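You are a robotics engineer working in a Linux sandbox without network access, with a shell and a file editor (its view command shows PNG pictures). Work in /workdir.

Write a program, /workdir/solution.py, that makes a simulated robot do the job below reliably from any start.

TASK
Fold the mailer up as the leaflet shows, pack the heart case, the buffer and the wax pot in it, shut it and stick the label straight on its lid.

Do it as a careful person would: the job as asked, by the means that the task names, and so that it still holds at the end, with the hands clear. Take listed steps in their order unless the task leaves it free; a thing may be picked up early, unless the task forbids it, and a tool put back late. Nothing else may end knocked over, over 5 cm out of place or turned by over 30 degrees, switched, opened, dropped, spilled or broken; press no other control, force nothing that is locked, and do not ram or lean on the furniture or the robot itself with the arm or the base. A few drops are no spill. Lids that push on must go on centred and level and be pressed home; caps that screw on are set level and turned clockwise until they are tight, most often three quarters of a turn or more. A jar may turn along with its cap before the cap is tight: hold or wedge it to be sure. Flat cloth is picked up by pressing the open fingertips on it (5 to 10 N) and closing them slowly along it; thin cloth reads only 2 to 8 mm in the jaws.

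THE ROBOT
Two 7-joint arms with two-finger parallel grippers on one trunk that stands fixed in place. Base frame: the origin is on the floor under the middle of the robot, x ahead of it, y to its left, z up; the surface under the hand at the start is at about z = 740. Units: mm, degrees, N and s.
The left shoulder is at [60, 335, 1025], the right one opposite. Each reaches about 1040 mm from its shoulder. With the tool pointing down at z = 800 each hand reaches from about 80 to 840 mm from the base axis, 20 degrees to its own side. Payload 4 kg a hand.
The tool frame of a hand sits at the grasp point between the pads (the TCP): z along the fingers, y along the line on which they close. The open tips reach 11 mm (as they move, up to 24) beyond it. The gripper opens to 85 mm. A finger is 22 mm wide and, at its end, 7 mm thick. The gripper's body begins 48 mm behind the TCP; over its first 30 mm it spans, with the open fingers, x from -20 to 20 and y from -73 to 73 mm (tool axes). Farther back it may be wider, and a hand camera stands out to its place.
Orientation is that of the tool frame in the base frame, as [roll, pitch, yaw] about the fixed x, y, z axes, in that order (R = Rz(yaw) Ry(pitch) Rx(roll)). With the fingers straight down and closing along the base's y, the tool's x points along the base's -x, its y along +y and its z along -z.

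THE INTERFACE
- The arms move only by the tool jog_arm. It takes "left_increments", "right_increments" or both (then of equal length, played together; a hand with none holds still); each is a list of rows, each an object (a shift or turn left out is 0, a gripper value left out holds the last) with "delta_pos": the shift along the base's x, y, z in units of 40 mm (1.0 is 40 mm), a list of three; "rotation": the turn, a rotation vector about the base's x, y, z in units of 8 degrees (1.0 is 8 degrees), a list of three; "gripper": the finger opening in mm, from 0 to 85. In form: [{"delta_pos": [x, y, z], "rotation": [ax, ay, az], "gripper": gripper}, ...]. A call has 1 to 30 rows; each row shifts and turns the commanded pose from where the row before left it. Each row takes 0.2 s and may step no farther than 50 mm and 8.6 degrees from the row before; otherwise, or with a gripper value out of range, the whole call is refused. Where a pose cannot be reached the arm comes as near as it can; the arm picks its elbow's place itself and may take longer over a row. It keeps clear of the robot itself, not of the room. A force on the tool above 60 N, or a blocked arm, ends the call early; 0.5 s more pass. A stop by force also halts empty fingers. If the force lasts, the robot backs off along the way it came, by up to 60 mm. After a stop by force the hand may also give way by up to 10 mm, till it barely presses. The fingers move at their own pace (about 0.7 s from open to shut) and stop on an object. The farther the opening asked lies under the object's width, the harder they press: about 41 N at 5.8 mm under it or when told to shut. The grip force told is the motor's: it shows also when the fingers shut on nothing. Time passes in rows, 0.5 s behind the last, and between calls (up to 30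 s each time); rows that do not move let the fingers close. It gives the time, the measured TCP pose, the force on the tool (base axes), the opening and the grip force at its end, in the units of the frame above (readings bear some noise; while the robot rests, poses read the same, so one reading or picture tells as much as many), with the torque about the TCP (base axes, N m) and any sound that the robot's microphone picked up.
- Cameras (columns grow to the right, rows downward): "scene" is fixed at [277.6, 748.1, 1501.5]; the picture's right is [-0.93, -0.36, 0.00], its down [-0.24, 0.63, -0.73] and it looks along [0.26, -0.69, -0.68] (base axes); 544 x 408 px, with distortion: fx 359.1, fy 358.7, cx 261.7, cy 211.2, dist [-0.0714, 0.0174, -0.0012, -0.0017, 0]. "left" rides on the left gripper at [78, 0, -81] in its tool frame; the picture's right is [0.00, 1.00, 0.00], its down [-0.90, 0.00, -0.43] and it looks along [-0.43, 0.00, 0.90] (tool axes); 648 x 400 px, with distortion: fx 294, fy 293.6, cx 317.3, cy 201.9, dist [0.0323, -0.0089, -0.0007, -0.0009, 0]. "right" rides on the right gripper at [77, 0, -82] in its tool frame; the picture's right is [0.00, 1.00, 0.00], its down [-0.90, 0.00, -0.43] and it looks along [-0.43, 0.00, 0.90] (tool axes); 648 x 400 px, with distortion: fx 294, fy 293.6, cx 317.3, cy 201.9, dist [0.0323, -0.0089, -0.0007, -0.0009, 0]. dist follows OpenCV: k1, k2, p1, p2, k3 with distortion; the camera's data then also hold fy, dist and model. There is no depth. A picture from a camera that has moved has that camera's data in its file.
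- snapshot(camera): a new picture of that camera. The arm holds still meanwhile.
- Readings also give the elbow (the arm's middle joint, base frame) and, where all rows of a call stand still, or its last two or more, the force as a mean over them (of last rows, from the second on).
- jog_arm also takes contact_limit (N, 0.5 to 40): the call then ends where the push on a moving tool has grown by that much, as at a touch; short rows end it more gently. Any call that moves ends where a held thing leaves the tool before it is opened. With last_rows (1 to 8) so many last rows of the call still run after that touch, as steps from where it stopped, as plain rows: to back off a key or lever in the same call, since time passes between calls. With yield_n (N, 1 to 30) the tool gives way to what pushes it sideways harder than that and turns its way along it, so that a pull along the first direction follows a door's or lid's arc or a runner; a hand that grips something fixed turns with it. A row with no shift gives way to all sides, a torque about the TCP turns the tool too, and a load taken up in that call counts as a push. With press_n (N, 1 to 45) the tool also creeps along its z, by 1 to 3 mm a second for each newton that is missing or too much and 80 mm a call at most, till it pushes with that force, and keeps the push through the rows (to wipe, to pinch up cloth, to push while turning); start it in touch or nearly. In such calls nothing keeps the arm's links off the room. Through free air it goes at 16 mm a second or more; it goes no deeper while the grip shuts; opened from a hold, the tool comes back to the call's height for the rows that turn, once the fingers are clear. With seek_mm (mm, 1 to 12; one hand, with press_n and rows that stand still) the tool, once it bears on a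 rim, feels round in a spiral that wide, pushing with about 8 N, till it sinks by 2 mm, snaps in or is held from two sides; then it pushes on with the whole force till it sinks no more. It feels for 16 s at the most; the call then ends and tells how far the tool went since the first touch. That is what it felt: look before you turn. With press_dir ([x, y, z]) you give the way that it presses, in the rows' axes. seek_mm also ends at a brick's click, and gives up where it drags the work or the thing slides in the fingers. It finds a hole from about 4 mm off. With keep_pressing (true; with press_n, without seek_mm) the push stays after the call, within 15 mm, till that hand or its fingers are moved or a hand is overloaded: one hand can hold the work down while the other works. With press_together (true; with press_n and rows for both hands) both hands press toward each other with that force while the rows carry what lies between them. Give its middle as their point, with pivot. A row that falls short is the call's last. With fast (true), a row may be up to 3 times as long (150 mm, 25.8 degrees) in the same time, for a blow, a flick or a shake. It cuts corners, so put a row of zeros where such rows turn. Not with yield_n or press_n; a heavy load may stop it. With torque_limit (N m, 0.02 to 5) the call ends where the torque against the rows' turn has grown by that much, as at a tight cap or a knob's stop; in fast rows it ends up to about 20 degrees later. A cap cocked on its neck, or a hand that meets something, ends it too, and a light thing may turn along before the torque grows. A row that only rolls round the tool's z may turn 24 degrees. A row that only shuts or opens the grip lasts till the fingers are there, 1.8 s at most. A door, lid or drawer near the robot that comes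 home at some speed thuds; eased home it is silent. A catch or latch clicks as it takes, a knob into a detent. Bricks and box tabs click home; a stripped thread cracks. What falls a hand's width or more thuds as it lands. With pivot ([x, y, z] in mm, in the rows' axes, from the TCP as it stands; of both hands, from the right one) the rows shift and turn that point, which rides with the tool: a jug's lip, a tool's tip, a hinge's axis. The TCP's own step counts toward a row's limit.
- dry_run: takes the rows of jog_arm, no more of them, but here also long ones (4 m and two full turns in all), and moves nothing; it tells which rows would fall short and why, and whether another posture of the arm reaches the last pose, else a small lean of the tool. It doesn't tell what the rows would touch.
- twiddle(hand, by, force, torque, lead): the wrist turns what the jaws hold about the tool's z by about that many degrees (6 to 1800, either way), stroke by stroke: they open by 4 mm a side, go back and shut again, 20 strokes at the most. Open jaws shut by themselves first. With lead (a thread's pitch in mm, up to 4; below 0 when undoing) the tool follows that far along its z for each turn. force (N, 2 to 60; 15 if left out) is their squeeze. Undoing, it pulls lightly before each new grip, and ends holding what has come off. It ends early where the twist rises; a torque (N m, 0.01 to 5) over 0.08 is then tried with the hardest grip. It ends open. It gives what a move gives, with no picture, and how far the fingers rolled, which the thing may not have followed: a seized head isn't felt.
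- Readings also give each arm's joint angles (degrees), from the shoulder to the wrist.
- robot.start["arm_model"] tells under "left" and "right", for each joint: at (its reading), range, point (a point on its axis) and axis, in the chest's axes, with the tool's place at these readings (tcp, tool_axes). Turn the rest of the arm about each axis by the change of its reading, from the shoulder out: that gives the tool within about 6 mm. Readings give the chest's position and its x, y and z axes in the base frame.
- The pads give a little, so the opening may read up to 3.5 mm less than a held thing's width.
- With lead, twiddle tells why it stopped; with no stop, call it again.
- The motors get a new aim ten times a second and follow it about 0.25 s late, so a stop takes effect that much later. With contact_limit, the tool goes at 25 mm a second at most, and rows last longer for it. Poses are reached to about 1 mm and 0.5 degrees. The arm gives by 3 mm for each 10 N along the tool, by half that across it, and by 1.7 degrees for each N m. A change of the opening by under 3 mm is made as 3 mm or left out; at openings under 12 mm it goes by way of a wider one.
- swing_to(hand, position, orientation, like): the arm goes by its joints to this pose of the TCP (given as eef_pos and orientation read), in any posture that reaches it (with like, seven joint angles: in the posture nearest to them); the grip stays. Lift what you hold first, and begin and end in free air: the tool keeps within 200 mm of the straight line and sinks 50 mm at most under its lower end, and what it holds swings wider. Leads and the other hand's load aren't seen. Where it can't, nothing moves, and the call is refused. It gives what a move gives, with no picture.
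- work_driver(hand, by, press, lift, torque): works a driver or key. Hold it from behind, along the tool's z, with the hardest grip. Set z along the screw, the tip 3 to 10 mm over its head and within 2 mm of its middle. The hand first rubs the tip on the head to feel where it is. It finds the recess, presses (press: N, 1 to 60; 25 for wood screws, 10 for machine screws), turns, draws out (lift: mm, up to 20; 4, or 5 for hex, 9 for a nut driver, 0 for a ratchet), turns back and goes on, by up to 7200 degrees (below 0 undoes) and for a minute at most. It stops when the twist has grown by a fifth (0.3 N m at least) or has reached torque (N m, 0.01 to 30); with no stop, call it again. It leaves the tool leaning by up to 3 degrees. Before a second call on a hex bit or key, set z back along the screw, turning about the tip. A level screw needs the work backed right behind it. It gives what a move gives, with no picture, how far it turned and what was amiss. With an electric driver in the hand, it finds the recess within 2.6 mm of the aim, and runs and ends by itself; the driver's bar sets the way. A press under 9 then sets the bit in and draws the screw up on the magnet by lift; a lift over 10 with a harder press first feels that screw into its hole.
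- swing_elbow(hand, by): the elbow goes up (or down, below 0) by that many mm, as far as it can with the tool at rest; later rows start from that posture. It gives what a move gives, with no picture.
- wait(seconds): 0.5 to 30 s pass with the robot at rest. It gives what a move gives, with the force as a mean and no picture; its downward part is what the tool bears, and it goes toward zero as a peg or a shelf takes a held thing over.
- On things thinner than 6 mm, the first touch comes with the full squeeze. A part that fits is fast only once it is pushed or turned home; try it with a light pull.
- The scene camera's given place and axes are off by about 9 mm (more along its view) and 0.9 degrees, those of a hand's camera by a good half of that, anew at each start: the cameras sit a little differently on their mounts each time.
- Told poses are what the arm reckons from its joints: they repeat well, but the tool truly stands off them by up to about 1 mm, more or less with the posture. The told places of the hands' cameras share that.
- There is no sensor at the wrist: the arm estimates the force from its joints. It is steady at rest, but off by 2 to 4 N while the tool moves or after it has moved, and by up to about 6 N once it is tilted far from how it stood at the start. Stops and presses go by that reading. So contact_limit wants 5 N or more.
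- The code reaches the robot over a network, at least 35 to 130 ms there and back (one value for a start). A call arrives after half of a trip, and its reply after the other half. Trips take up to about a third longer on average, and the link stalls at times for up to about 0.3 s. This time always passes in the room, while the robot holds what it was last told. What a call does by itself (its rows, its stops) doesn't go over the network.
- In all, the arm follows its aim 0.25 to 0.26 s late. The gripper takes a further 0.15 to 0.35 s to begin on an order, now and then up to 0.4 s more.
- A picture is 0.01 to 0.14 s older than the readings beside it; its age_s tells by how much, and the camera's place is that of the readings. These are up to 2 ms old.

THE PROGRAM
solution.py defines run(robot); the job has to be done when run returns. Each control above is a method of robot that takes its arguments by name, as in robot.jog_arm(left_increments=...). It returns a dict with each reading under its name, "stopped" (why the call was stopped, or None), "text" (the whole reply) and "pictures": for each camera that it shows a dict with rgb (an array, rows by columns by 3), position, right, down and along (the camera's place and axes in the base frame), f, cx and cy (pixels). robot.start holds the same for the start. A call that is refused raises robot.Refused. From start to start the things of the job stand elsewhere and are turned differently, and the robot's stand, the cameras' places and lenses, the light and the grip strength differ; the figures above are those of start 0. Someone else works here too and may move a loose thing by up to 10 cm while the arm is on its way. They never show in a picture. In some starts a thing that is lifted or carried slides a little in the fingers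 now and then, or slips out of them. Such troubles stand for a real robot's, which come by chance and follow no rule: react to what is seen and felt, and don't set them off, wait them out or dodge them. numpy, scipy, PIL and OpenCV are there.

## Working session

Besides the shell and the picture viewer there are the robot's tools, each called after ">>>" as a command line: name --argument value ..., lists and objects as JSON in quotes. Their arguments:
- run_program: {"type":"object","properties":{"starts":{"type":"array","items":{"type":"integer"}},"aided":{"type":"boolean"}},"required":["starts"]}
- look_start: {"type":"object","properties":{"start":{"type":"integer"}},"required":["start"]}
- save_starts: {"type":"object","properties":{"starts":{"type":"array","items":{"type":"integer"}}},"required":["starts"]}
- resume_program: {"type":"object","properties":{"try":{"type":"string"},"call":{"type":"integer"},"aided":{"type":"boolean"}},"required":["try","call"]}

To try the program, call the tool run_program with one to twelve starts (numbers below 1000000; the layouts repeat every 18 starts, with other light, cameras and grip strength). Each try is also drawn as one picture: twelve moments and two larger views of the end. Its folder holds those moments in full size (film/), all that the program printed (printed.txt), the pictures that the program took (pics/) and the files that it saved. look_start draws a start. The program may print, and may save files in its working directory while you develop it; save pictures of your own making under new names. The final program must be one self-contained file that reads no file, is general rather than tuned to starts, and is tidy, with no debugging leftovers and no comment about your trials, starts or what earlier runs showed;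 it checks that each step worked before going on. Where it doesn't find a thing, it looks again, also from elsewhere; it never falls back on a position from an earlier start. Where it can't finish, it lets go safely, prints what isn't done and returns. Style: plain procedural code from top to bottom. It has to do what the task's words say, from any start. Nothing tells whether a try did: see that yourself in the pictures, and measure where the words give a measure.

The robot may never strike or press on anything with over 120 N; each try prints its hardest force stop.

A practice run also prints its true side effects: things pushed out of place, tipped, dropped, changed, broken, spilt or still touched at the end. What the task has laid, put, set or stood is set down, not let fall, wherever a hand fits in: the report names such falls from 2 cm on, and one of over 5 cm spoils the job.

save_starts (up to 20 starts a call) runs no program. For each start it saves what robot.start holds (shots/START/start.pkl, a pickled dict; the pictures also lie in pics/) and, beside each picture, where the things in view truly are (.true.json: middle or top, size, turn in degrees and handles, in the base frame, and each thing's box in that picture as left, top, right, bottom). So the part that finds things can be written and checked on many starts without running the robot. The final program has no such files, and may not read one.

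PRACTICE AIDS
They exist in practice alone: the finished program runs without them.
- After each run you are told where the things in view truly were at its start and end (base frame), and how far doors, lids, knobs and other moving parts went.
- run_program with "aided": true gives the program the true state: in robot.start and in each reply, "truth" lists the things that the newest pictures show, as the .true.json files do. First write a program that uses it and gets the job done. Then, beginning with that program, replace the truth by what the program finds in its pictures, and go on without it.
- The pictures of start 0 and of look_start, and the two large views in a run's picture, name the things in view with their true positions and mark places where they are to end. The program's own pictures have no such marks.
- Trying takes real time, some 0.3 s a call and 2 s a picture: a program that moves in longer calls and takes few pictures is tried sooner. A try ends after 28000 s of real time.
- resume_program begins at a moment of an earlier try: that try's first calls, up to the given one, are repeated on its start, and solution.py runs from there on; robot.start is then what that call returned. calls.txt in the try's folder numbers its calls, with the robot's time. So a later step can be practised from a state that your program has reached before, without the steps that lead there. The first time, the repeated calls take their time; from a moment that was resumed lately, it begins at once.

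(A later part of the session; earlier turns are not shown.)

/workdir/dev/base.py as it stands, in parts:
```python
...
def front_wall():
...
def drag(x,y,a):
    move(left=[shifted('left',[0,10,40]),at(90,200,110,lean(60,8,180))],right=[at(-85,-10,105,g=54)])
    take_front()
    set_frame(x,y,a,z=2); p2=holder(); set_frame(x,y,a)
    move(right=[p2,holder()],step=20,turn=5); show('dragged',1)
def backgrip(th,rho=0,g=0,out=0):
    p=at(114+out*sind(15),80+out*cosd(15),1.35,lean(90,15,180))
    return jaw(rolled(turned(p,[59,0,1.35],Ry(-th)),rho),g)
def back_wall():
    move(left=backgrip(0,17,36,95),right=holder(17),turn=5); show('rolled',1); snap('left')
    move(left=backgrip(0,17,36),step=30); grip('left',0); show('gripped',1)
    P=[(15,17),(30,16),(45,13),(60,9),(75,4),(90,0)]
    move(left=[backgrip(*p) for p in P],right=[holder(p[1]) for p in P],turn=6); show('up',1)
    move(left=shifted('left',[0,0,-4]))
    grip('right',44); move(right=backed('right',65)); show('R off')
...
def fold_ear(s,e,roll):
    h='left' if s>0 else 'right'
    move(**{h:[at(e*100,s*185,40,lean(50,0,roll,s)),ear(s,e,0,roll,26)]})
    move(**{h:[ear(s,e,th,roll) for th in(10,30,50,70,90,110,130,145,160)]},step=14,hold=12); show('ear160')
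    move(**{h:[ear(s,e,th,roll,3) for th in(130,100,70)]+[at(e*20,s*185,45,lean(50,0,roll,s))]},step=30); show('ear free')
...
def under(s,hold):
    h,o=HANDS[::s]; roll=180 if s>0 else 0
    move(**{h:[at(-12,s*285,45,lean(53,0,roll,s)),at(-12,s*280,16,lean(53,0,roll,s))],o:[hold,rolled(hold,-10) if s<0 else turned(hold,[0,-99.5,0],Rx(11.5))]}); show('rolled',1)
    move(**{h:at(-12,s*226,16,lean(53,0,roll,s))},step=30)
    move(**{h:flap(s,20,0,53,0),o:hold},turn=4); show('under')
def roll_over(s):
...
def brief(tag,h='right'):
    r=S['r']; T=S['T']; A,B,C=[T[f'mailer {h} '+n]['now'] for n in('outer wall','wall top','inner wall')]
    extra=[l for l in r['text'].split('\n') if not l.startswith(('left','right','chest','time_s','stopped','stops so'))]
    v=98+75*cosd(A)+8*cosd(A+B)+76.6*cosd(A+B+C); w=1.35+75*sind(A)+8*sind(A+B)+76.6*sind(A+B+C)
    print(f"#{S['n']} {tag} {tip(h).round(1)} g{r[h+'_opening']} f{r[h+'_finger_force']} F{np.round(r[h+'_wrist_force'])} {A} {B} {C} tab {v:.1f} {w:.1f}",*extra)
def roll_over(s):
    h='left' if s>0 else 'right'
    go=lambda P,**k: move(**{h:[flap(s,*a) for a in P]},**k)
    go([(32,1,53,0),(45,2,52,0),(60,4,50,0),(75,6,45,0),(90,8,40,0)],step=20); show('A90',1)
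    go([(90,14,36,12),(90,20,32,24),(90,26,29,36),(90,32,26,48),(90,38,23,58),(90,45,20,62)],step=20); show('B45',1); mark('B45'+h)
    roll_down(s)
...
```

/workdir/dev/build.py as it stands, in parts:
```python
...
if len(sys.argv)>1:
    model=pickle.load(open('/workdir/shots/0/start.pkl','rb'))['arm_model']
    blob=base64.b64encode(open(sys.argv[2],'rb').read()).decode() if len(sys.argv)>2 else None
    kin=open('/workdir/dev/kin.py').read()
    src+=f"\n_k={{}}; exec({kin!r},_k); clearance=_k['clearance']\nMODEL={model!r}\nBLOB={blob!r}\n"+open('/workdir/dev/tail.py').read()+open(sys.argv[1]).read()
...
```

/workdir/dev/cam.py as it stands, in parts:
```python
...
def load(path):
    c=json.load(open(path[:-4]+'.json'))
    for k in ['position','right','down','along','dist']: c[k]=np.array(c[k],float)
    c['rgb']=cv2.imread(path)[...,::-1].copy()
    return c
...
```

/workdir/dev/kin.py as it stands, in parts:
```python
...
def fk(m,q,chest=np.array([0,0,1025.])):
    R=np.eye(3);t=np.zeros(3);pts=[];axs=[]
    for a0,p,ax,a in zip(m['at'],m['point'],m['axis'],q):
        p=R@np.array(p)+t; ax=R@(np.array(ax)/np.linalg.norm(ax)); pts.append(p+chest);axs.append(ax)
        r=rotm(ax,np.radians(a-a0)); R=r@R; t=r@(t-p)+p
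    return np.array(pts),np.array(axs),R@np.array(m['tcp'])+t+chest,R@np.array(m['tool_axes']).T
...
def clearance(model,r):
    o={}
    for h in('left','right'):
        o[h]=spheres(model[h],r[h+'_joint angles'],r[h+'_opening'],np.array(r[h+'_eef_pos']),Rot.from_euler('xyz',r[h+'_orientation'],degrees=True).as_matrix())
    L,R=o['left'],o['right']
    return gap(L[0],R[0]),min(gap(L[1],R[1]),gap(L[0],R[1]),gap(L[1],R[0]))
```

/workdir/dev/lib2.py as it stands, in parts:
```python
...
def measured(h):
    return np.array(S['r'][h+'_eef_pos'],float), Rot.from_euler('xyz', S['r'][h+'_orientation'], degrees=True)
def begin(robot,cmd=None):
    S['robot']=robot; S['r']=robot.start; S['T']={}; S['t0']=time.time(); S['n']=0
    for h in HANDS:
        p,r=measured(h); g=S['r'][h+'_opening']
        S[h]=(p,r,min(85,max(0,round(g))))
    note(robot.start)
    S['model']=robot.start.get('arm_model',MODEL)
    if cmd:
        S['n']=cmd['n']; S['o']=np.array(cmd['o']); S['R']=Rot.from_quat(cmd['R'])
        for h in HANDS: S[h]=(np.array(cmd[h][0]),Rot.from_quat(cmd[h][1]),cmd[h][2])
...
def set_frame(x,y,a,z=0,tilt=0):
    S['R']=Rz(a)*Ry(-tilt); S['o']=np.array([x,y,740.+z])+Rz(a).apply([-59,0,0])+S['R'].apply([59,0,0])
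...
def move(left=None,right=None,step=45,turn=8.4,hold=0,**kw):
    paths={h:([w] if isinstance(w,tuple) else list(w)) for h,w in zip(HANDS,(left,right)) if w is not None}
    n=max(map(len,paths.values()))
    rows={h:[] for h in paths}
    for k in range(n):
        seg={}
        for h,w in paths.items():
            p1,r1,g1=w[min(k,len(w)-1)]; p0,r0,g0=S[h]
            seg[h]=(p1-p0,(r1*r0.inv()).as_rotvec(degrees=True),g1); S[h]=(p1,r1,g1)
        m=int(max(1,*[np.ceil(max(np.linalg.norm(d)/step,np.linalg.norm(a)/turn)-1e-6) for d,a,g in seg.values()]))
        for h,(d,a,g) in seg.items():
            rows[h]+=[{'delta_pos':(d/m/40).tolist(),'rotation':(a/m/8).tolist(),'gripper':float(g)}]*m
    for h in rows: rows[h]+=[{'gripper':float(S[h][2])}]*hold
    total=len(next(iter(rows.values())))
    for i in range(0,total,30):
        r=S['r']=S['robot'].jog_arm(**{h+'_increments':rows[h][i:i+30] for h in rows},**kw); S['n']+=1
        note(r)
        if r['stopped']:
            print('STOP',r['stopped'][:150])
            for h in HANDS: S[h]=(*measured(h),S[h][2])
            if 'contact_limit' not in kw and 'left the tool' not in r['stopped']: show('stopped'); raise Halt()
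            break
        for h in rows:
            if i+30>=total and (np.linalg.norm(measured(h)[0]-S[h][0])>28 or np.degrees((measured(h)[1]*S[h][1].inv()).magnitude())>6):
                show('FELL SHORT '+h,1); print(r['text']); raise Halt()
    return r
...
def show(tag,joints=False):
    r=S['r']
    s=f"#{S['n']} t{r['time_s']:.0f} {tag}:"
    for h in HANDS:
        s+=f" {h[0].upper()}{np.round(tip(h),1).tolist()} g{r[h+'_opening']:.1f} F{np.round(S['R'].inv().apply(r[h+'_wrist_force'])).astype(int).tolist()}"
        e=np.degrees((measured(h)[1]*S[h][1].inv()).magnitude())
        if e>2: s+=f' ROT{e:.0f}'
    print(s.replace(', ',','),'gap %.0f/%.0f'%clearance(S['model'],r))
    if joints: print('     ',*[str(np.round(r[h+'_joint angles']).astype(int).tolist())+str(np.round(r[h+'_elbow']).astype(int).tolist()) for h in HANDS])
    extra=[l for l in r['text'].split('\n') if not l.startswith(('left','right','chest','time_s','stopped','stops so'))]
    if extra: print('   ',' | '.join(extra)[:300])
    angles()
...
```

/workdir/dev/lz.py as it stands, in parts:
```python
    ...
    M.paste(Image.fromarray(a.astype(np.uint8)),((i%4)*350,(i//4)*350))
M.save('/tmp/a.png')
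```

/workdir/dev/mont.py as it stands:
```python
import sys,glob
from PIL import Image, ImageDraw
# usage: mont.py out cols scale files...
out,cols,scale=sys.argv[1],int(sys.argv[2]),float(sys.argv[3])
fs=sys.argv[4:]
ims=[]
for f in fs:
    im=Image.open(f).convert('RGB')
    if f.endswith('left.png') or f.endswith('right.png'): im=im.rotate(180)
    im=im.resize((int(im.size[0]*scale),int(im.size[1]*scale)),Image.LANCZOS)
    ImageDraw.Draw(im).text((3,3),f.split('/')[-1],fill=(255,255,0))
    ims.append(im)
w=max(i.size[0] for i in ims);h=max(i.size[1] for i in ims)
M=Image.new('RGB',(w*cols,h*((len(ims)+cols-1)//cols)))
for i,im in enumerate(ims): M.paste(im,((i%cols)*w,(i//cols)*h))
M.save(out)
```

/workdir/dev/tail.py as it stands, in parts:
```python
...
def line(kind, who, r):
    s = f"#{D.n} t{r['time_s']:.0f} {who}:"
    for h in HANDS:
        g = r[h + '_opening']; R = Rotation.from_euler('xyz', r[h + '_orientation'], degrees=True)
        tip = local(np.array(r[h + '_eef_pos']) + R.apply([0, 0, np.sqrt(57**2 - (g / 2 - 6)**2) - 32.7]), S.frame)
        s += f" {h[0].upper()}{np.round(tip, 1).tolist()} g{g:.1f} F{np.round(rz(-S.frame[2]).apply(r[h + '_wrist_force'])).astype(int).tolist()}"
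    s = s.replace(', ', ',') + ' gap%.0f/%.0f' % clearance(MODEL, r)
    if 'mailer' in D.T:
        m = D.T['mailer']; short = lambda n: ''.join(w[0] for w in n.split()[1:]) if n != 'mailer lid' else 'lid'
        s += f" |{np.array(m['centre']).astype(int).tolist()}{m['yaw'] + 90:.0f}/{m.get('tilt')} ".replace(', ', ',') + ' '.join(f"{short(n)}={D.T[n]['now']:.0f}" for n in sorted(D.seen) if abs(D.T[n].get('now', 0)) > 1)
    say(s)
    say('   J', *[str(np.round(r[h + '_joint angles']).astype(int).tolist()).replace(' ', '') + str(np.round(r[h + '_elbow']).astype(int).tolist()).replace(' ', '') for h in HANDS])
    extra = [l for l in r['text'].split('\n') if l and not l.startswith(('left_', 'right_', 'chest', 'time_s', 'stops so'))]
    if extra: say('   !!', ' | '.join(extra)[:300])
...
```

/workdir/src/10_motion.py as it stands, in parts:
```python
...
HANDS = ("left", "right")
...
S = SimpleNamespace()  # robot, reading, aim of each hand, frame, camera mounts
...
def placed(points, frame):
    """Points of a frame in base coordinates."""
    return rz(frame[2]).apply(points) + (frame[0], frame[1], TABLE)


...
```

```bash
cd /workdir; cat > dev/mock.py <<'E'
"""kinematic mock of the robot: min-norm IK with soft limit avoidance"""
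import sys,pickle,numpy as np
sys.path.insert(0,'/workdir/dev')
from kin import *
ARM=pickle.load(open('/workdir/shots/0/start.pkl','rb'))['arm_model']
LO=np.array([r[0] for r in ARM['left']['range']]); HI=np.array([r[1] for r in ARM['left']['range']])
def ik(hand,p1,r1,q,it=25,push=0.0,pref=None):
    q=np.array(q,float)
    for i in range(it):
        pts,axs,p,R=fk(ARM[hand],q)
        e=np.r_[(p1-p)/300,(r1*Rot.from_matrix(R).inv()).as_rotvec()]
        if i>2 and np.linalg.norm(e)<3e-4: break
        J=np.vstack([np.cross(axs,p-pts).T/300,axs.T])
        W=np.ones(7)
        for k in range(2):
            Jw=J*W; Ji=(Jw.T@np.linalg.inv(Jw@Jw.T+1e-4*np.eye(6)))*W[:,None]; dq=Ji@e
            W=np.where(((q>=HI-1e-6)&(dq>0))|((q<=LO+1e-6)&(dq<0)),0.02,W)
        if i<2:
            g=np.clip((LO+12-q),0,None)-np.clip(q-(HI-12),0,None)
            dq+=(np.eye(7)-Ji@J)@np.radians(g)*push
        if pref is not None and i<it-8: dq+=(np.eye(7)-Ji@J)@np.radians(np.array(pref)-q)*0.3
        dq*=min(1,0.3/(abs(dq).max()+1e-9)); q=np.clip(q+np.degrees(dq),LO,HI)
    return q,np.linalg.norm(e[:3])*300+np.degrees(np.linalg.norm(e[3:])),pts
class Mock:
    class Refused(Exception): pass
    def __init__(s,start=0,verbose=True):
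        st=pickle.load(open(f'/workdir/shots/{start}/start.pkl','rb')); s.start=st; s.t=0; s.v=verbose; s.q={}; s.p={}; s.hist=[]; s.n=0
        for h in('left','right'):
            s.q[h]=np.array(st[h+'_joint angles']); s.p[h]=[np.array(st[h+'_eef_pos']),Rot.from_euler('xyz',st[h+'_orientation'],degrees=True),85.]
    def reply(s):
        r={'stopped':None,'text':'click, click','time_s':s.t}
        for h,(p,R,g) in s.p.items():
            r.update({h+'_eef_pos':p.tolist(),h+'_orientation':R.as_euler('xyz',degrees=True).tolist(),h+'_opening':max(g,3),h+'_joint angles':s.q[h],h+'_wrist_force':[0,0,0],h+'_finger_force':0})
        return r
    def who(s):
        f=sys._getframe(2)
        while f.f_code.co_name in('move','grip','pause','swing','look'): f=f.f_back
        return f.f_code.co_name+':'+str(f.f_lineno)
    def jog_arm(s,**kw):
        n=len(next(iter(kw.values()))); err={'left':0,'right':0}; gp=[999,999]; who=s.who()
        for i in range(n):
            for h in('left','right'):
                if h+'_increments' not in kw: continue
                row=kw[h+'_increments'][i]; P=s.p[h]
                assert np.linalg.norm(row['delta_pos'])<=1.25 and np.linalg.norm(row['rotation'])*8<=8.6 and 0<=row['gripper']<=85,row
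                s.p[h]=P=[P[0]+np.array(row['delta_pos'])*40,Rot.from_rotvec(np.array(row['rotation'])*8,degrees=True)*P[1],row['gripper']]
                s.q[h],e,pts=ik(h,P[0],P[1],s.q[h],push=0.5); err[h]=max(err[h],e)
            gp=np.minimum(gp,clearance(ARM,s.reply()))
            s.hist.append((who,{h:(*s.p[h],s.q[h].copy()) for h in s.p}))
        s.t+=n*0.2+0.6; s.n+=1
        bad=max(err.values())>1 or gp[0]<8 or gp[1]<15
        if s.v or bad: print(f'{who} t{s.t:.0f}',*[h[0]+str(np.round(s.q[h]).astype(int).tolist()).replace(' ','')+(f' ERR{err[h]:.0f}' if err[h]>1 else '') for h in s.q],'gap%.0f/%.0f'%tuple(gp))
        return s.reply()
    def swing_to(s,hand,position,orientation,like):
        R=Rot.from_euler('xyz',orientation,degrees=True); s.p[hand]=[np.array(position),R,s.p[hand][2]]
        s.q[hand],e,_=ik(hand,np.array(position),R,like,it=60); s.t+=4
        if s.v or e>1: print('swing',hand,np.round(s.q[hand]).astype(int),f'{e:.1f}')
        return s.reply()
    def wait(s,seconds): s.t+=seconds; return s.reply()
E
cat > /tmp/m1.py <<'E'
import sys; sys.path.insert(0,'/workdir/dev')
from mock import *
MODEL=ARM
exec(open('/workdir/dev/lib2.py').read()); exec(open('/workdir/dev/base.py').read())
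def nop(*a,**k): pass
show=snap=mark=brief=lidinfo=iteminfo=labinfo=nop
begin(Mock(0)); set_frame(517,-25,-16)
front_wall(); drag(490,-20,0); back_wall(); fold_ear(-1,-1,0); fold_ear(-1,1,0); under(-1,backgrip(90)); roll_over(-1)
E
python /tmp/m1.py
```

```text
swing left [ -8  49 -38  65  -3  72  -2] 0.0
front_wall:10 t7 l[-10,70,-42,74,-7,48,12] r[29,46,-30,102,33,41,87] gap123/234
front_wall:11 t8 l[-11,73,-42,76,-7,45,14] r[30,47,-28,102,33,39,83] gap121/237
front_wall:12 t9 l[-11,73,-42,76,-7,45,14] r[29,48,-28,100,33,40,84] gap108/230
front_wall:13 t12 l[-11,73,-42,76,-7,45,14] r[21,45,-32,110,39,26,92] gap111/239
front_wall:14 t15 l[-11,73,-42,76,-7,45,14] r[16,53,-34,84,33,53,104] gap16/178
front_wall:16 t24 l[-11,73,-42,76,-7,45,14] r[20,45,-35,93,31,52,97] gap27/179
drag:23 t26 l[-13,85,-47,22,-9,102,19] r[18,41,-38,92,29,57,100] gap93/209
take_front:20 t29 l[-13,85,-47,22,-9,102,19] r[22,39,-16,106,7,30,35] gap209/303Traceback (most recent call last):
  File "/tmp/m1.py", line 8, in <module>
    front_wall(); drag(490,-20,0); back_wall(); fold_ear(-1,-1,0); fold_ear(-1,1,0); under(-1,backgrip(90)); roll_over(-1)
                  ~~~~^^^^^^^^^^^
  File "<string>", line 24, in drag
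  File "<string>", line 21, in take_front
  File "<string>", line 61, in move
  File "/workdir/dev/mock.py", line 45, in jog_arm
    assert np.linalg.norm(row['delta_pos'])<=1.25 and np.linalg.norm(row['rotation'])*8<=8.6 and 0<=row['gripper']<=85,row
                          ~~~^^^^^^^^^^^^^
KeyError: 'delta_pos'
```

```bash
cd /workdir; sed -i "s/row=kw\[h+'_increments'\]\[i\];/row={'delta_pos':[0,0,0],'rotation':[0,0,0],**kw[h+'_increments'][i]};/" dev/mock.py; python /tmp/m1.py | tail -n +9
```

```text
take_front:20 t29 l[-13,85,-47,22,-9,102,19] r[22,39,-16,106,7,30,35] gap209/303
take_front:21 t30 l[-13,85,-47,22,-9,102,19] r[21,39,-16,105,7,30,35] gap208/345
drag:26 t32 l[-13,85,-47,22,-9,102,19] r[15,39,-23,107,11,31,48] gap217/348
back_wall:31 t33 l[-25,86,-51,47,-16,85,20] r[-13,41,-43,115,3,22,67] gap240/368
back_wall:32 t35 l[-21,87,-52,58,-17,71,22] r[-13,41,-43,115,3,22,67] gap183/367
back_wall:32 t35 l[-21,87,-52,58,-17,71,22] r[-13,41,-43,115,3,22,67] gap189/380
back_wall:34 t40 l[-42,98,-72,91,11,37,99] r[16,39,-22,107,10,31,49] gap131/283
back_wall:35 t40 l[-42,99,-72,91,11,37,99] r[16,39,-22,107,10,31,49] gap132/285
back_wall:36 t41 l[-42,99,-72,91,11,37,99] r[16,39,-22,107,10,31,49] gap122/285
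back_wall:36 t42 l[-42,99,-72,91,11,37,99] r[12,32,-26,105,7,41,51] gap135/309
fold_ear:42 t46 l[-42,99,-72,91,11,37,99] r[-56,82,-66,125,53,24,145] gap168/352
fold_ear:43 t51 l[-42,99,-72,91,11,37,99] r[-42,82,-67,114,51,22,141] gap163/388
fold_ear:44 t53 l[-42,99,-72,91,11,37,99] r[-59,85,-77,108,44,44,155] gap173/402
fold_ear:42 t55 l[-42,99,-72,91,11,37,99] r[-42,90,-78,86,42,49,159] gap212/445
fold_ear:43 t61 l[-42,99,-72,91,11,37,99] r[-39,86,-72,101,47,33,147] gap143/380
fold_ear:44 t62 l[-42,99,-72,91,11,37,99] r[-55,86,-78,101,42,48,157] gap162/397
under:52 t64 l[-45,107,-76,88,10,44,105] r[-68,96,-82,97,45,62,167] gap295/538
under:53 t65 l[-45,107,-76,88,10,44,105] r[-64,95,-81,102,48,54,160] gap321/551
under:54 t66 l[-42,98,-72,91,11,37,99] r[-63,93,-82,103,47,54,158] gap299/540
<lambda>:145 t69 l[-42,98,-72,91,11,37,99] r[-43,69,-83,109,46,43,131] gap186/442
<lambda>:145 t71 l[-42,98,-72,91,11,37,99] r[-24,58,-69,106,52,46,117] gap141/366
<lambda>:151 t72 l[-42,98,-72,91,11,37,99] r[-8,54,-61,99,52,58,109] gap126/290
roll_down:153 t73 l[-42,98,-72,91,11,37,99] r[9,58,-51,90,55,72,104] gap104/197
roll_down:155 t74 l[-42,98,-72,91,11,37,99] r[6,57,-52,92,54,69,104] gap111/213
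roll_down:155 t75 l[-42,98,-72,91,11,37,99] r[3,56,-53,94,54,67,105] gap117/229
roll_down:155 t75 l[-42,98,-72,91,11,37,99] r[0,56,-55,96,54,64,106] gap123/245
roll_down:155 t76 l[-42,98,-72,91,11,37,99] r[-3,55,-56,97,54,61,107] gap129/260
roll_down:155 t77 l[-42,98,-72,91,11,37,99] r[-6,55,-57,99,54,58,108] gap134/274
seat:159 t79 l[-42,98,-72,91,11,37,99] r[-4,59,-54,100,59,54,105] gap122/251
seat:160 t80 l[-42,98,-72,91,11,37,99] r[-4,59,-54,100,59,54,105] gap121/251
seat:161 t81 l[-42,98,-72,91,11,37,99] r[-6,55,-58,99,54,59,108] gap125/259
```

```bash
cd /workdir; python dev/mont.py /tmp/b.png 2 1.0 runs/067_start12/pics/*left.png runs/067_start12/pics/*right.png; ls runs/067_start12/pics | head -30 | tr '\n' ' '
```

```text
000_left.json 000_left.png 000_right.json 000_right.png 000_scene.json 000_scene.png 004_left.json 004_left.png 005_right.json 005_right.png 007_left.json 007_left.png 008_right.json 008_right.png 011_left.json 011_left.png 012_right.json 012_right.png 
```

View /tmp/b.png

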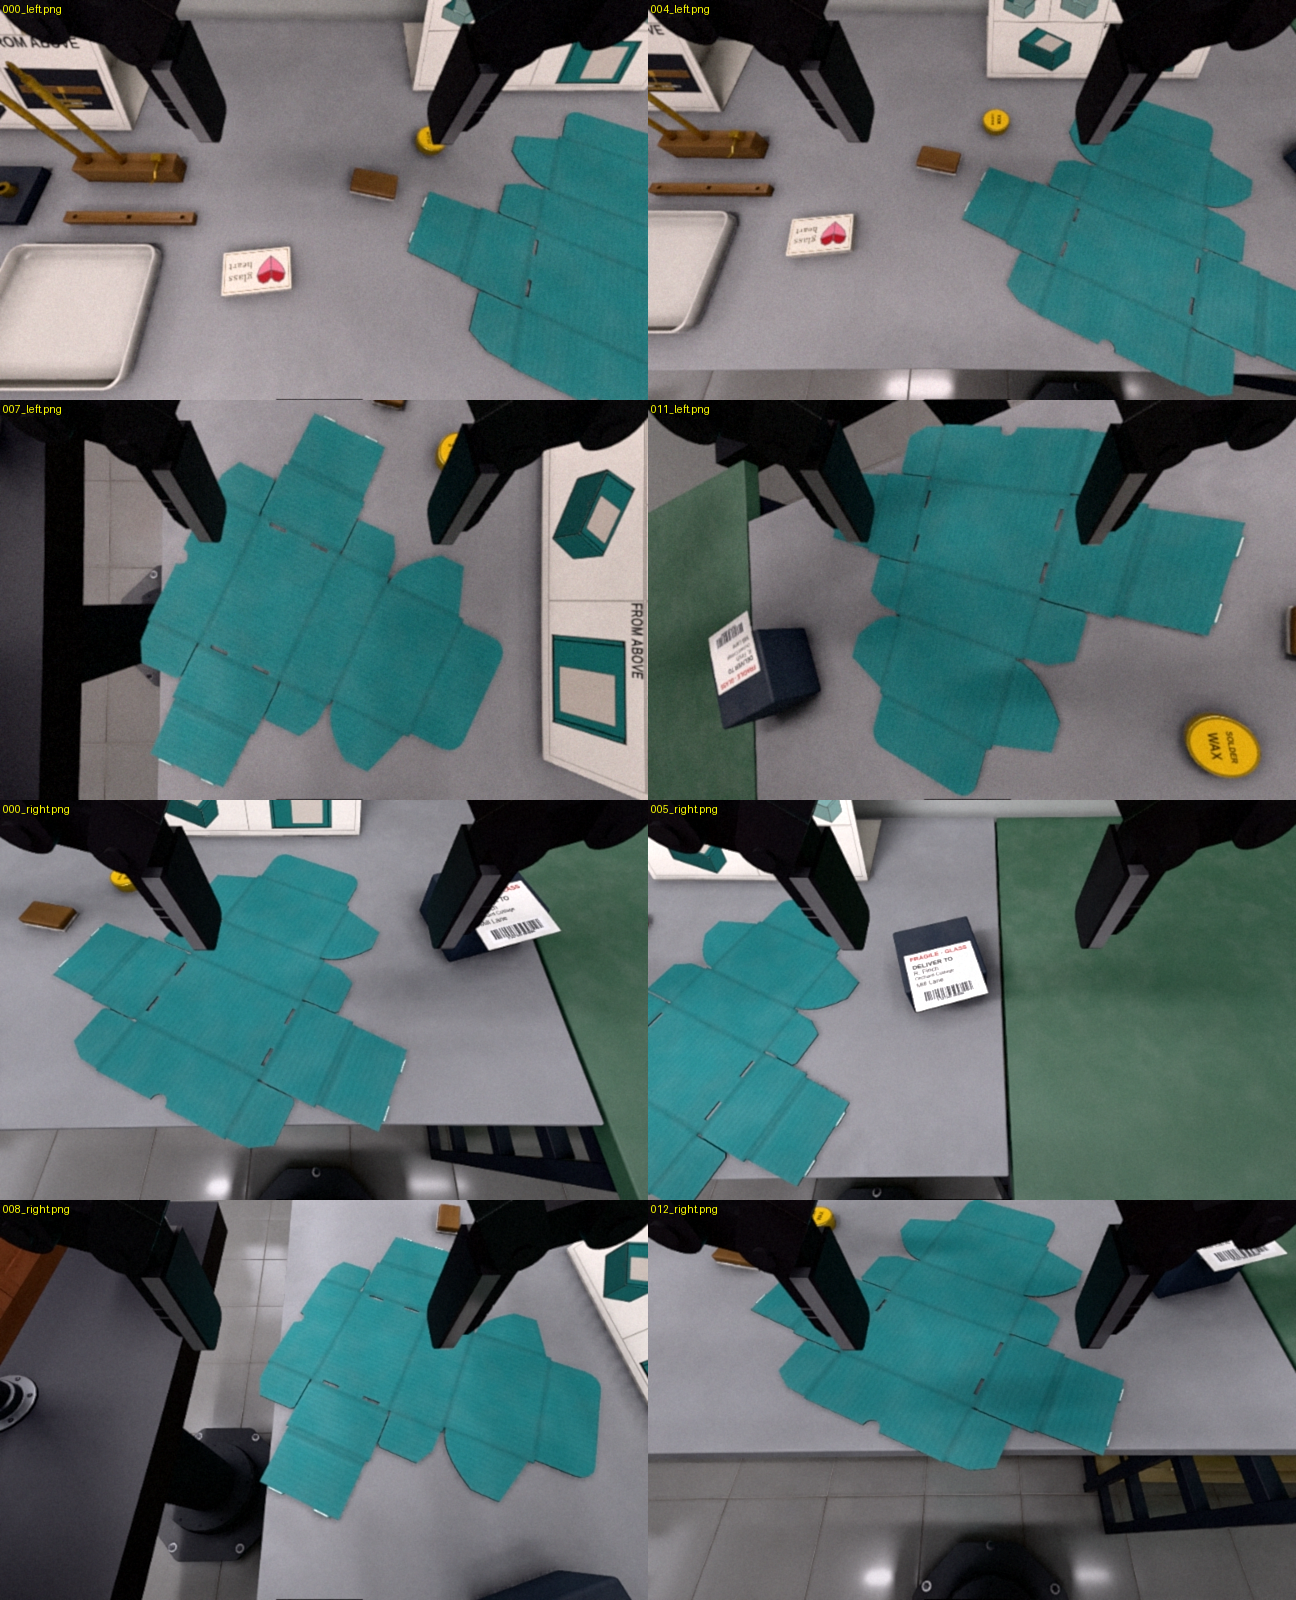

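```bash
cd /workdir; cat > src/20_vision.py <<'E'
# ---------------------------------------------------------------- pictures

def look(hand):
    """A picture from a hand camera, with a map of how teal each pixel is."""
    picture = dict(S.robot.snapshot(camera=hand)["pictures"][hand], hand=hand)
    return prepared(picture)


def prepared(picture):
    rgb = cv2.GaussianBlur(np.asarray(picture["rgb"], np.float32), (0, 0), 0.7)
    return dict(picture, rgb=rgb, teal=(rgb[..., 1] + rgb[..., 2]) / 2 - rgb[..., 0])


def project(picture, points, mount=None):
    """Pixels of base points; the mount corrects the camera's told place and axes."""
    mount = S.mount[picture["hand"]] if mount is None else mount
    axes = np.array([picture["right"], picture["down"], picture["along"]])
    seen = (points - np.asarray(picture["position"])) @ axes.T - mount[:3]
    seen = seen @ Rotation.from_rotvec(mount[3:], degrees=True).as_matrix()
    x, y = np.moveaxis(seen[..., :2] / np.maximum(seen[..., 2:], 10), -1, 0)
    k1, k2, p1, p2, k3 = picture["dist"]
    r2 = np.minimum(x * x + y * y, 2.5)
    scale = 1 + k1 * r2 + k2 * r2 ** 2 + k3 * r2 ** 3
    x, y = (x * scale + 2 * p1 * x * y + p2 * (r2 + 2 * x * x),
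            y * scale + 2 * p2 * x * y + p1 * (r2 + 2 * y * y))
    return np.stack([picture["f"] * x + picture["cx"], picture["fy"] * y + picture["cy"]], -1)


def sample(image, pixels):
    pixels = np.clip(pixels, -9, 9999).astype(np.float32)
    return cv2.remap(image, pixels[..., 0], pixels[..., 1], cv2.INTER_LINEAR)


def top_view(picture, frame, height, half, pitch):
    """A level square round the frame's origin as seen from above; rows run along u."""
    ticks = np.arange(-half, half + pitch / 2, pitch)
    u, v = np.meshgrid(ticks, ticks, indexing="ij")
    points = placed(np.c_[u.ravel(), v.ravel(), np.full(u.size, height)], frame)
    return sample(picture["rgb"], project(picture, points).reshape(*u.shape, 2))


def is_card(rgb):
    red, green, blue = np.moveaxis(rgb, -1, 0)
    return (np.minimum(green, blue) > 1.4 * red + 10) & (blue > 0.8 * green)


def outline(picture, solids, others, frame):
    """Points of convex solids that lie on the common outline, and their outward normals."""
    cover = np.zeros(picture["teal"].shape, np.uint8)
    points, normals = [], []
    for index, solid in enumerate(solids + others):
        pixels = np.clip(project(picture, placed(solid, frame)), -3000, 3000)
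        hull = cv2.convexHull(pixels.astype(np.float32), returnPoints=False).ravel()
        cv2.fillConvexPoly(cover, np.int32(pixels[hull] * 16), 1, shift=4)
        for a, b in zip(hull, np.roll(hull, -1)) if index < len(solids) else ():
            along = pixels[b] - pixels[a]
            length = np.linalg.norm(along)
            for part in np.arange(4, length - 3, 4) / max(length, 1):
                points.append(solid[a] + part * (solid[b] - solid[a]))
                normals.append(np.array([along[1], -along[0]]) / length)
    points, normals = np.reshape(points, (-1, 3)), np.reshape(normals, (-1, 2))
    pixels = project(picture, placed(points, frame))
    keep = np.all((pixels > 4) & (pixels < np.array(cover.shape[::-1]) - 5), axis=1)
    keep &= ~sample(cover, pixels[:, None] + normals[:, None] * [[2.5], [4], [6]]).any(axis=1)
    return points[keep], normals[keep]


def card_edges(picture, solids, others, frame, reach):
    """Where the picture shows the card's edge near the outline: points, normals, pixels."""
    points, normals = outline(picture, solids, others, frame)
    if not len(points):
        return points, normals, normals, 0
    pixels = project(picture, placed(points, frame))
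    offsets = np.arange(-reach - 4, reach + 4.1, 0.5)
    lines = pixels[:, None] + normals[:, None] * offsets[:, None]
    teal, rgb = sample(picture["teal"], lines), sample(picture["rgb"], lines)
    drop = teal[:, 5:-11] - teal[:, 11:-5]
    outside = rgb[:, 14:-2]
    drop[~is_card(rgb[:, 2:-14]) | is_card(outside) | (outside[..., 0] < 40)] = 0
    best = np.argmax(drop * np.exp(-0.5 * (offsets[8:-8] / reach) ** 2), axis=1)
    slope = np.maximum(-np.diff(teal), 0)[np.arange(len(best))[:, None], best[:, None] + np.arange(4, 12)] ** 2
    shift = offsets[best + 8] + slope @ np.arange(-1.75, 2, 0.5) / (slope.sum(axis=1) + 1e-6)
    found = drop.max(axis=1) > 12
    in_sight = np.sum(found | (rgb[:, len(offsets) // 2].max(axis=1) > 45))
    return points[found], normals[found], (pixels + normals * shift[:, None])[found], in_sight


def fit_card(pictures, solids, others=(), calibrate=False, reaches=(14, 8, 4, 3)):
    """Fit the mailer's frame (and the camera mounts) to the edges in the pictures.

    Returns the frame, the mounts, and the least share of a picture's outline that agrees.
    """
    frame, mounts, share = S.frame, S.mount, 0.0
    start = np.r_[frame, mounts["left"], mounts["right"]]
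    x = start[:15 if calibrate else 3]
    stiffness = np.r_[0.01, 0.01, 0.03, np.tile([0.1, 0.1, 0.1, 1, 1, 1], 2)][:len(x)]

    def unpack(x):
        x = np.r_[x, start[len(x):]]
        return tuple(x[:3]), {"left": x[3:9], "right": x[9:]}

    def misses(x):
        frame, mounts = unpack(x)
        return [np.sum((project(picture, placed(points, frame), mounts[picture["hand"]]) - pixels) * normals, axis=1)
                for picture, (points, normals, pixels, _) in zip(pictures, edges)]

    before = S.mount
    for reach in reaches:
        frame, S.mount = unpack(x)
        edges = [card_edges(picture, solids, list(others), frame, reach) for picture in pictures]
        if min(len(edge[0]) for edge in edges) < 15:
            break
        x = least_squares(lambda x: np.r_[np.concatenate(misses(x)), (x - start[:len(x)]) * stiffness],
                          x, loss="cauchy", f_scale=reach / 6).x
        share = min(np.sum(abs(miss) < 1.5) / edge[3] for miss, edge in zip(misses(x), edges))
    S.mount = before
    return (*unpack(x), share)


E
cat > dev/vis.py <<'E'
import glob,pickle,sys
for f in sorted(glob.glob('/workdir/src/*.py')): exec(open(f).read())
np.set_printoptions(suppress=True,linewidth=200,precision=2)
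S.mount={h:np.zeros(6) for h in HANDS}
def pics(d): return [prepared(pickle.load(open(f,'rb'))) for f in sorted(glob.glob(f'/workdir/runs/{d}/pic*.pkl'))]
def tf(p,name='mailer'):
    for t in p['truth']:
        if t['name']==name: return (t['centre'][0],t['centre'][1],(t['yaw']+270)%360-180)
def draw(p,solids,others,frame,k=2):
    im=cv2.resize(np.uint8(p['rgb']),None,fx=k,fy=k,interpolation=cv2.INTER_CUBIC)
    pts,n=outline(p,solids,list(others),frame)
    for x,y in (project(p,placed(pts,frame))+.5)*k-.5: cv2.circle(im,(int(x*16),int(y*16)),14,(255,0,0),-1,cv2.LINE_AA,4)
    return im[::-1,::-1]
def save(ims,cols,f='/tmp/a.png'):
    ims=list(ims); ims+=[ims[0]*0]*(-len(ims)%cols)
    cv2.imwrite(f,np.uint8(np.clip(np.vstack([np.hstack(ims[i:i+cols]) for i in range(0,len(ims),cols)]),0,255))[...,::-1])
E
cat > /tmp/v1.py <<'E'
exec(open('/workdir/dev/vis.py').read())
import time
def slab(P,s=1): return np.array([(u,v*s,w) for u,v in P for w in(0,2.7)],float)
def sym(P): return P+[(u,-v) for u,v in P]
sol=[slab(sym([(-134,94.5),(134,94.5)])),slab(sym([(134,87),(248,87)])),slab(sym([(248,81),(305,81),(317,69)]))]
for s in(1,-1):
    sol+=[slab(P,s) for P in([(-61,95),(-61,149),(-120,149),(-130,139),(-130,95)],[(61,95),(61,149),(120,149),(130,139),(130,95)],[(140,87),(148,112),(165,136),(187,151),(220,151),(242,87)],[(-59,94),(59,94),(59,173),(-59,173)],[(-55,173),(55,173),(52,250),(-52,250)])]
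acc=[]
for s in(12,14,17):
    P=pics(f'067_start{s}'); S.mount={h:np.zeros(6) for h in HANDS}; S.frame=T=tf(P[2]); t=time.time()
    f,m,sh=fit_card(P,sol,calibrate=True); print(T,np.array(f),m,sh,time.time()-t); S.mount=m
    for p in P[2:5]:
        im=top_view(p,(*placed([90,0,0],f)[:2],f[2]),2.0,270,0.4); im[im.max(2)<45]=np.nan; acc+=[im,im[:,::-1]]
im=np.nanmedian(acc,0); im=np.nan_to_num(im)[::-1,::-1][90:-90,:720].astype(np.uint8).copy()
np.save('/tmp/blank.npy',np.nan_to_num(np.nanmedian(acc,0)))
for u in range(-130,330,10):
    y=int(round((360-u)/0.4))-90
    for v in range(0,270,10): cv2.circle(im,(int(round((270-v)/0.4)),y),2 if u%50==0 and v%50==0 else 1,(255,0,0) if u%50==0 or v%50==0 else (255,255,0),-1)
    if u%50==0: cv2.putText(im,str(u),(2,y),0,0.5,(255,255,255))
cv2.imwrite('/tmp/a.png',im[...,::-1])
E
python /tmp/v1.py 2>&1 | grep -v Warn
```

```text
(462.0, 100.0, -25.0) [462.13  99.52 -25.01] {'left': array([ 1.12, -0.38, -5.98, -0.04, -0.42, -0.52]), 'right': array([-1.36,  1.58, -2.18, -0.56, -0.04,  0.39])} 0.6764705882352942 1.5692989826202393
(467.0, 4.0, -34.0) [467.09   3.91 -33.43] {'left': array([-0.63,  1.36, 13.47,  0.11, -0.21,  0.31]), 'right': array([-7.51,  0.51,  4.5 , -0.75,  0.48,  0.14])} 0.6986754966887417 1.6587445735931396
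(481.0, 145.0, -20.0) [480.58 144.09 -19.51] {'left': array([ 4.15,  4.32,  0.87,  0.42, -0.5 , -0.52]), 'right': array([ 1.14, -1.76,  6.65, -0.21, -0.03, -0.43])} 0.6530612244897959 1.0009942054748535
```

View /tmp/a.png

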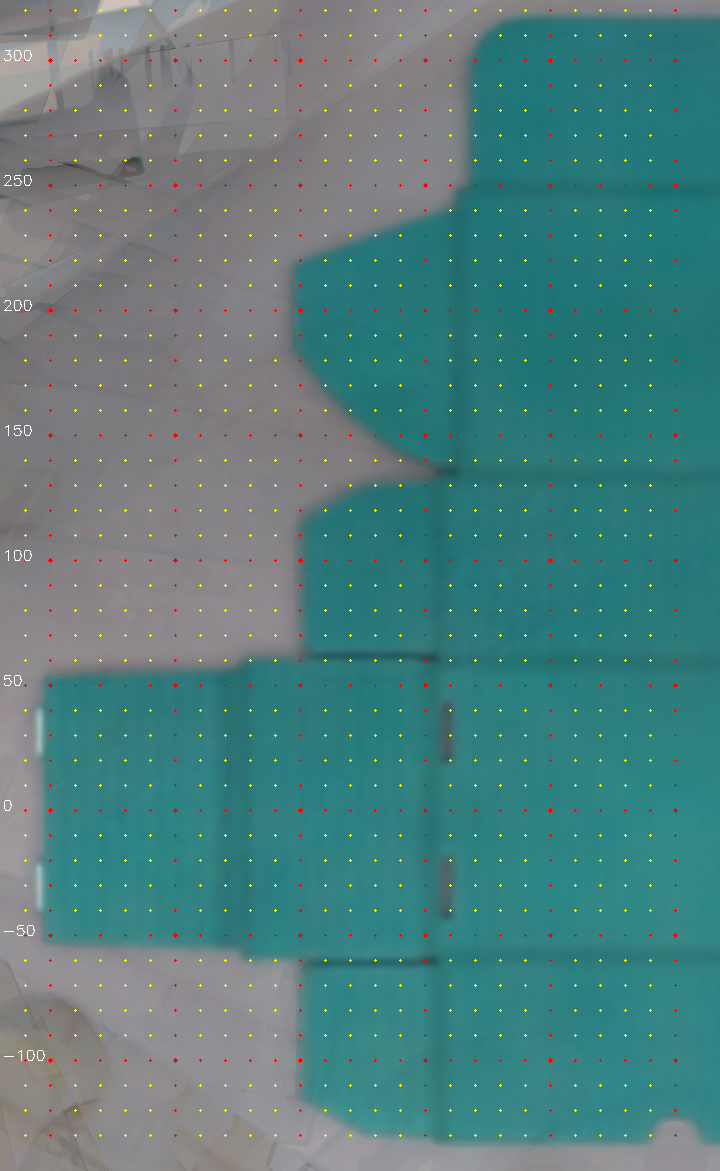

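```bash
cd /workdir; cat > /tmp/v1.py <<'E'
exec(open('/workdir/dev/vis.py').read())
def slab(P,s=1): return np.array([(u,v*s,w) for u,v in P for w in(0,2.7)],float)
def sym(P): return P+[(u,-v) for u,v in P]
X=np.array([133,95,88.5,248,82.5,298,310,76,317.5,62, 150,115.5,129,125,131.5, 136,141,106,157,130,184,153,218,241, 60.5,173,56,53,252.5])
def model(X):
    a,b,c,d,e,f,g,h,i,j, k,l,m,n,o, p,q,r,s_,t,u,v,w,x, y,z,A,B,C=X
    sol=[slab(sym([(-a,b),(a,b)])),slab(sym([(134,c),(d,c)])),slab(sym([(d,e),(f,e),(g,h),(i,j)]))]
    for s in(1,-1):
        sol+=[slab(P,s) for P in([(-61,95),(-61,k),(-l,k),(-m,n),(-o,95)],[(61,95),(61,k),(l,k),(m,n),(o,95)],[(p,87),(q,r),(s_,t),(u,v),(w,v),(x,87)],[(-y,94),(y,94),(y,z),(-y,z)],[(-A,173),(A,173),(B,C),(-B,C)])]
    return sol
PP={s:pics(f'067_start{s}') for s in(12,14,17)}
for it in range(4):
    sol=model(X); cloud=[]
    for s,P in PP.items():
        S.mount={h:np.zeros(6) for h in HANDS}; S.frame=T=tf(P[2])
        f,m,sh=fit_card(P,sol,calibrate=True); S.mount=m
        if it==3: print(T,np.array(f),m,sh)
        for p in P:
            pts,n,px,_=card_edges(p,sol,[],f,3); q=pts.copy()
            for k in range(3):
                p0=project(p,placed(q,f)); J=np.stack([project(p,placed(q+d,f))-p0 for d in([1,0,0],[0,1,0])],-1)
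                q[:,:2]+=np.linalg.solve(J,(px-p0)[...,None])[...,0]
            cloud.append(q[:,:2])
    cloud=np.vstack(cloud); cloud[:,1]=abs(cloud[:,1])
    def res(X):
        D=[]
        for so in model(X):
            if so[:,1].max()<0: continue
            H=so[::2,:2]; H=H[cv2.convexHull(H.astype(np.float32),returnPoints=False).ravel()]; e=np.roll(H,-1,0)-H; n=np.c_[e[:,1],-e[:,0]]/np.linalg.norm(e,axis=1)[:,None]
            D.append((cloud@n.T-(H*n).sum(1)).max(1))
        return np.min(D,0)
    X0=X.copy(); X=least_squares(lambda X:np.r_[res(X),(X-X0)*0.2],X,loss='cauchy',f_scale=0.7,diff_step=1e-3).x
    print(np.round(X,1).tolist(),np.median(abs(res(X))))
E
python /tmp/v1.py 2>&1 | grep -v Warn
```

```text
[133.2, 95.0, 87.5, 248.5, 81.7, 298.9, 310.6, 76.5, 316.9, 63.5, 149.2, 115.8, 129.4, 124.5, 131.5, 136.3, 141.2, 106.7, 157.2, 129.6, 184.7, 152.4, 218.3, 241.7, 60.0, 174.1, 56.0, 52.9, 252.7] 0.23257990134351303
[133.3, 95.0, 87.3, 248.9, 81.7, 299.5, 310.5, 76.2, 316.8, 64.5, 149.2, 115.8, 129.5, 124.5, 131.5, 136.4, 141.4, 107.0, 157.2, 129.5, 184.8, 152.4, 218.3, 241.7, 59.9, 174.0, 55.9, 52.8, 252.8] 0.16729890892260338
[133.3, 95.0, 87.2, 249.8, 81.6, 299.8, 310.4, 76.2, 316.7, 64.6, 149.1, 115.8, 129.5, 124.5, 131.5, 136.3, 141.6, 107.3, 157.1, 129.5, 184.8, 152.3, 218.3, 241.7, 59.9, 174.0, 55.9, 52.8, 252.8] 0.16399680962479124
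(462.0, 100.0, -25.0) [462.56  99.4  -24.93] {'left': array([-0.76,  0.14, -6.62, -0.  , -0.21, -0.6 ]), 'right': array([-2.37,  1.46, -2.4 , -0.6 ,  0.05,  0.34])} 0.9141914191419142
(467.0, 4.0, -34.0) [467.62   3.91 -33.42] {'left': array([-3.31,  1.15, 12.87,  0.05,  0.09,  0.23]), 'right': array([-7.19,  0.8 ,  4.76, -0.76,  0.42,  0.2 ])} 0.9345794392523364
(481.0, 145.0, -20.0) [481.1  144.17 -19.43] {'left': array([ 1.52,  5.23,  0.13,  0.51, -0.2 , -0.59]), 'right': array([ 0.12, -1.5 ,  6.53, -0.22,  0.06, -0.48])} 0.9106382978723404
[133.3, 95.0, 87.1, 249.6, 81.6, 299.9, 310.4, 76.1, 316.7, 64.7, 149.1, 115.8, 129.5, 124.5, 131.5, 135.9, 141.9, 107.8, 157.2, 129.5, 184.7, 152.3, 218.3, 241.6, 59.9, 174.0, 55.9, 52.8, 252.7] 0.16063645232196677
```

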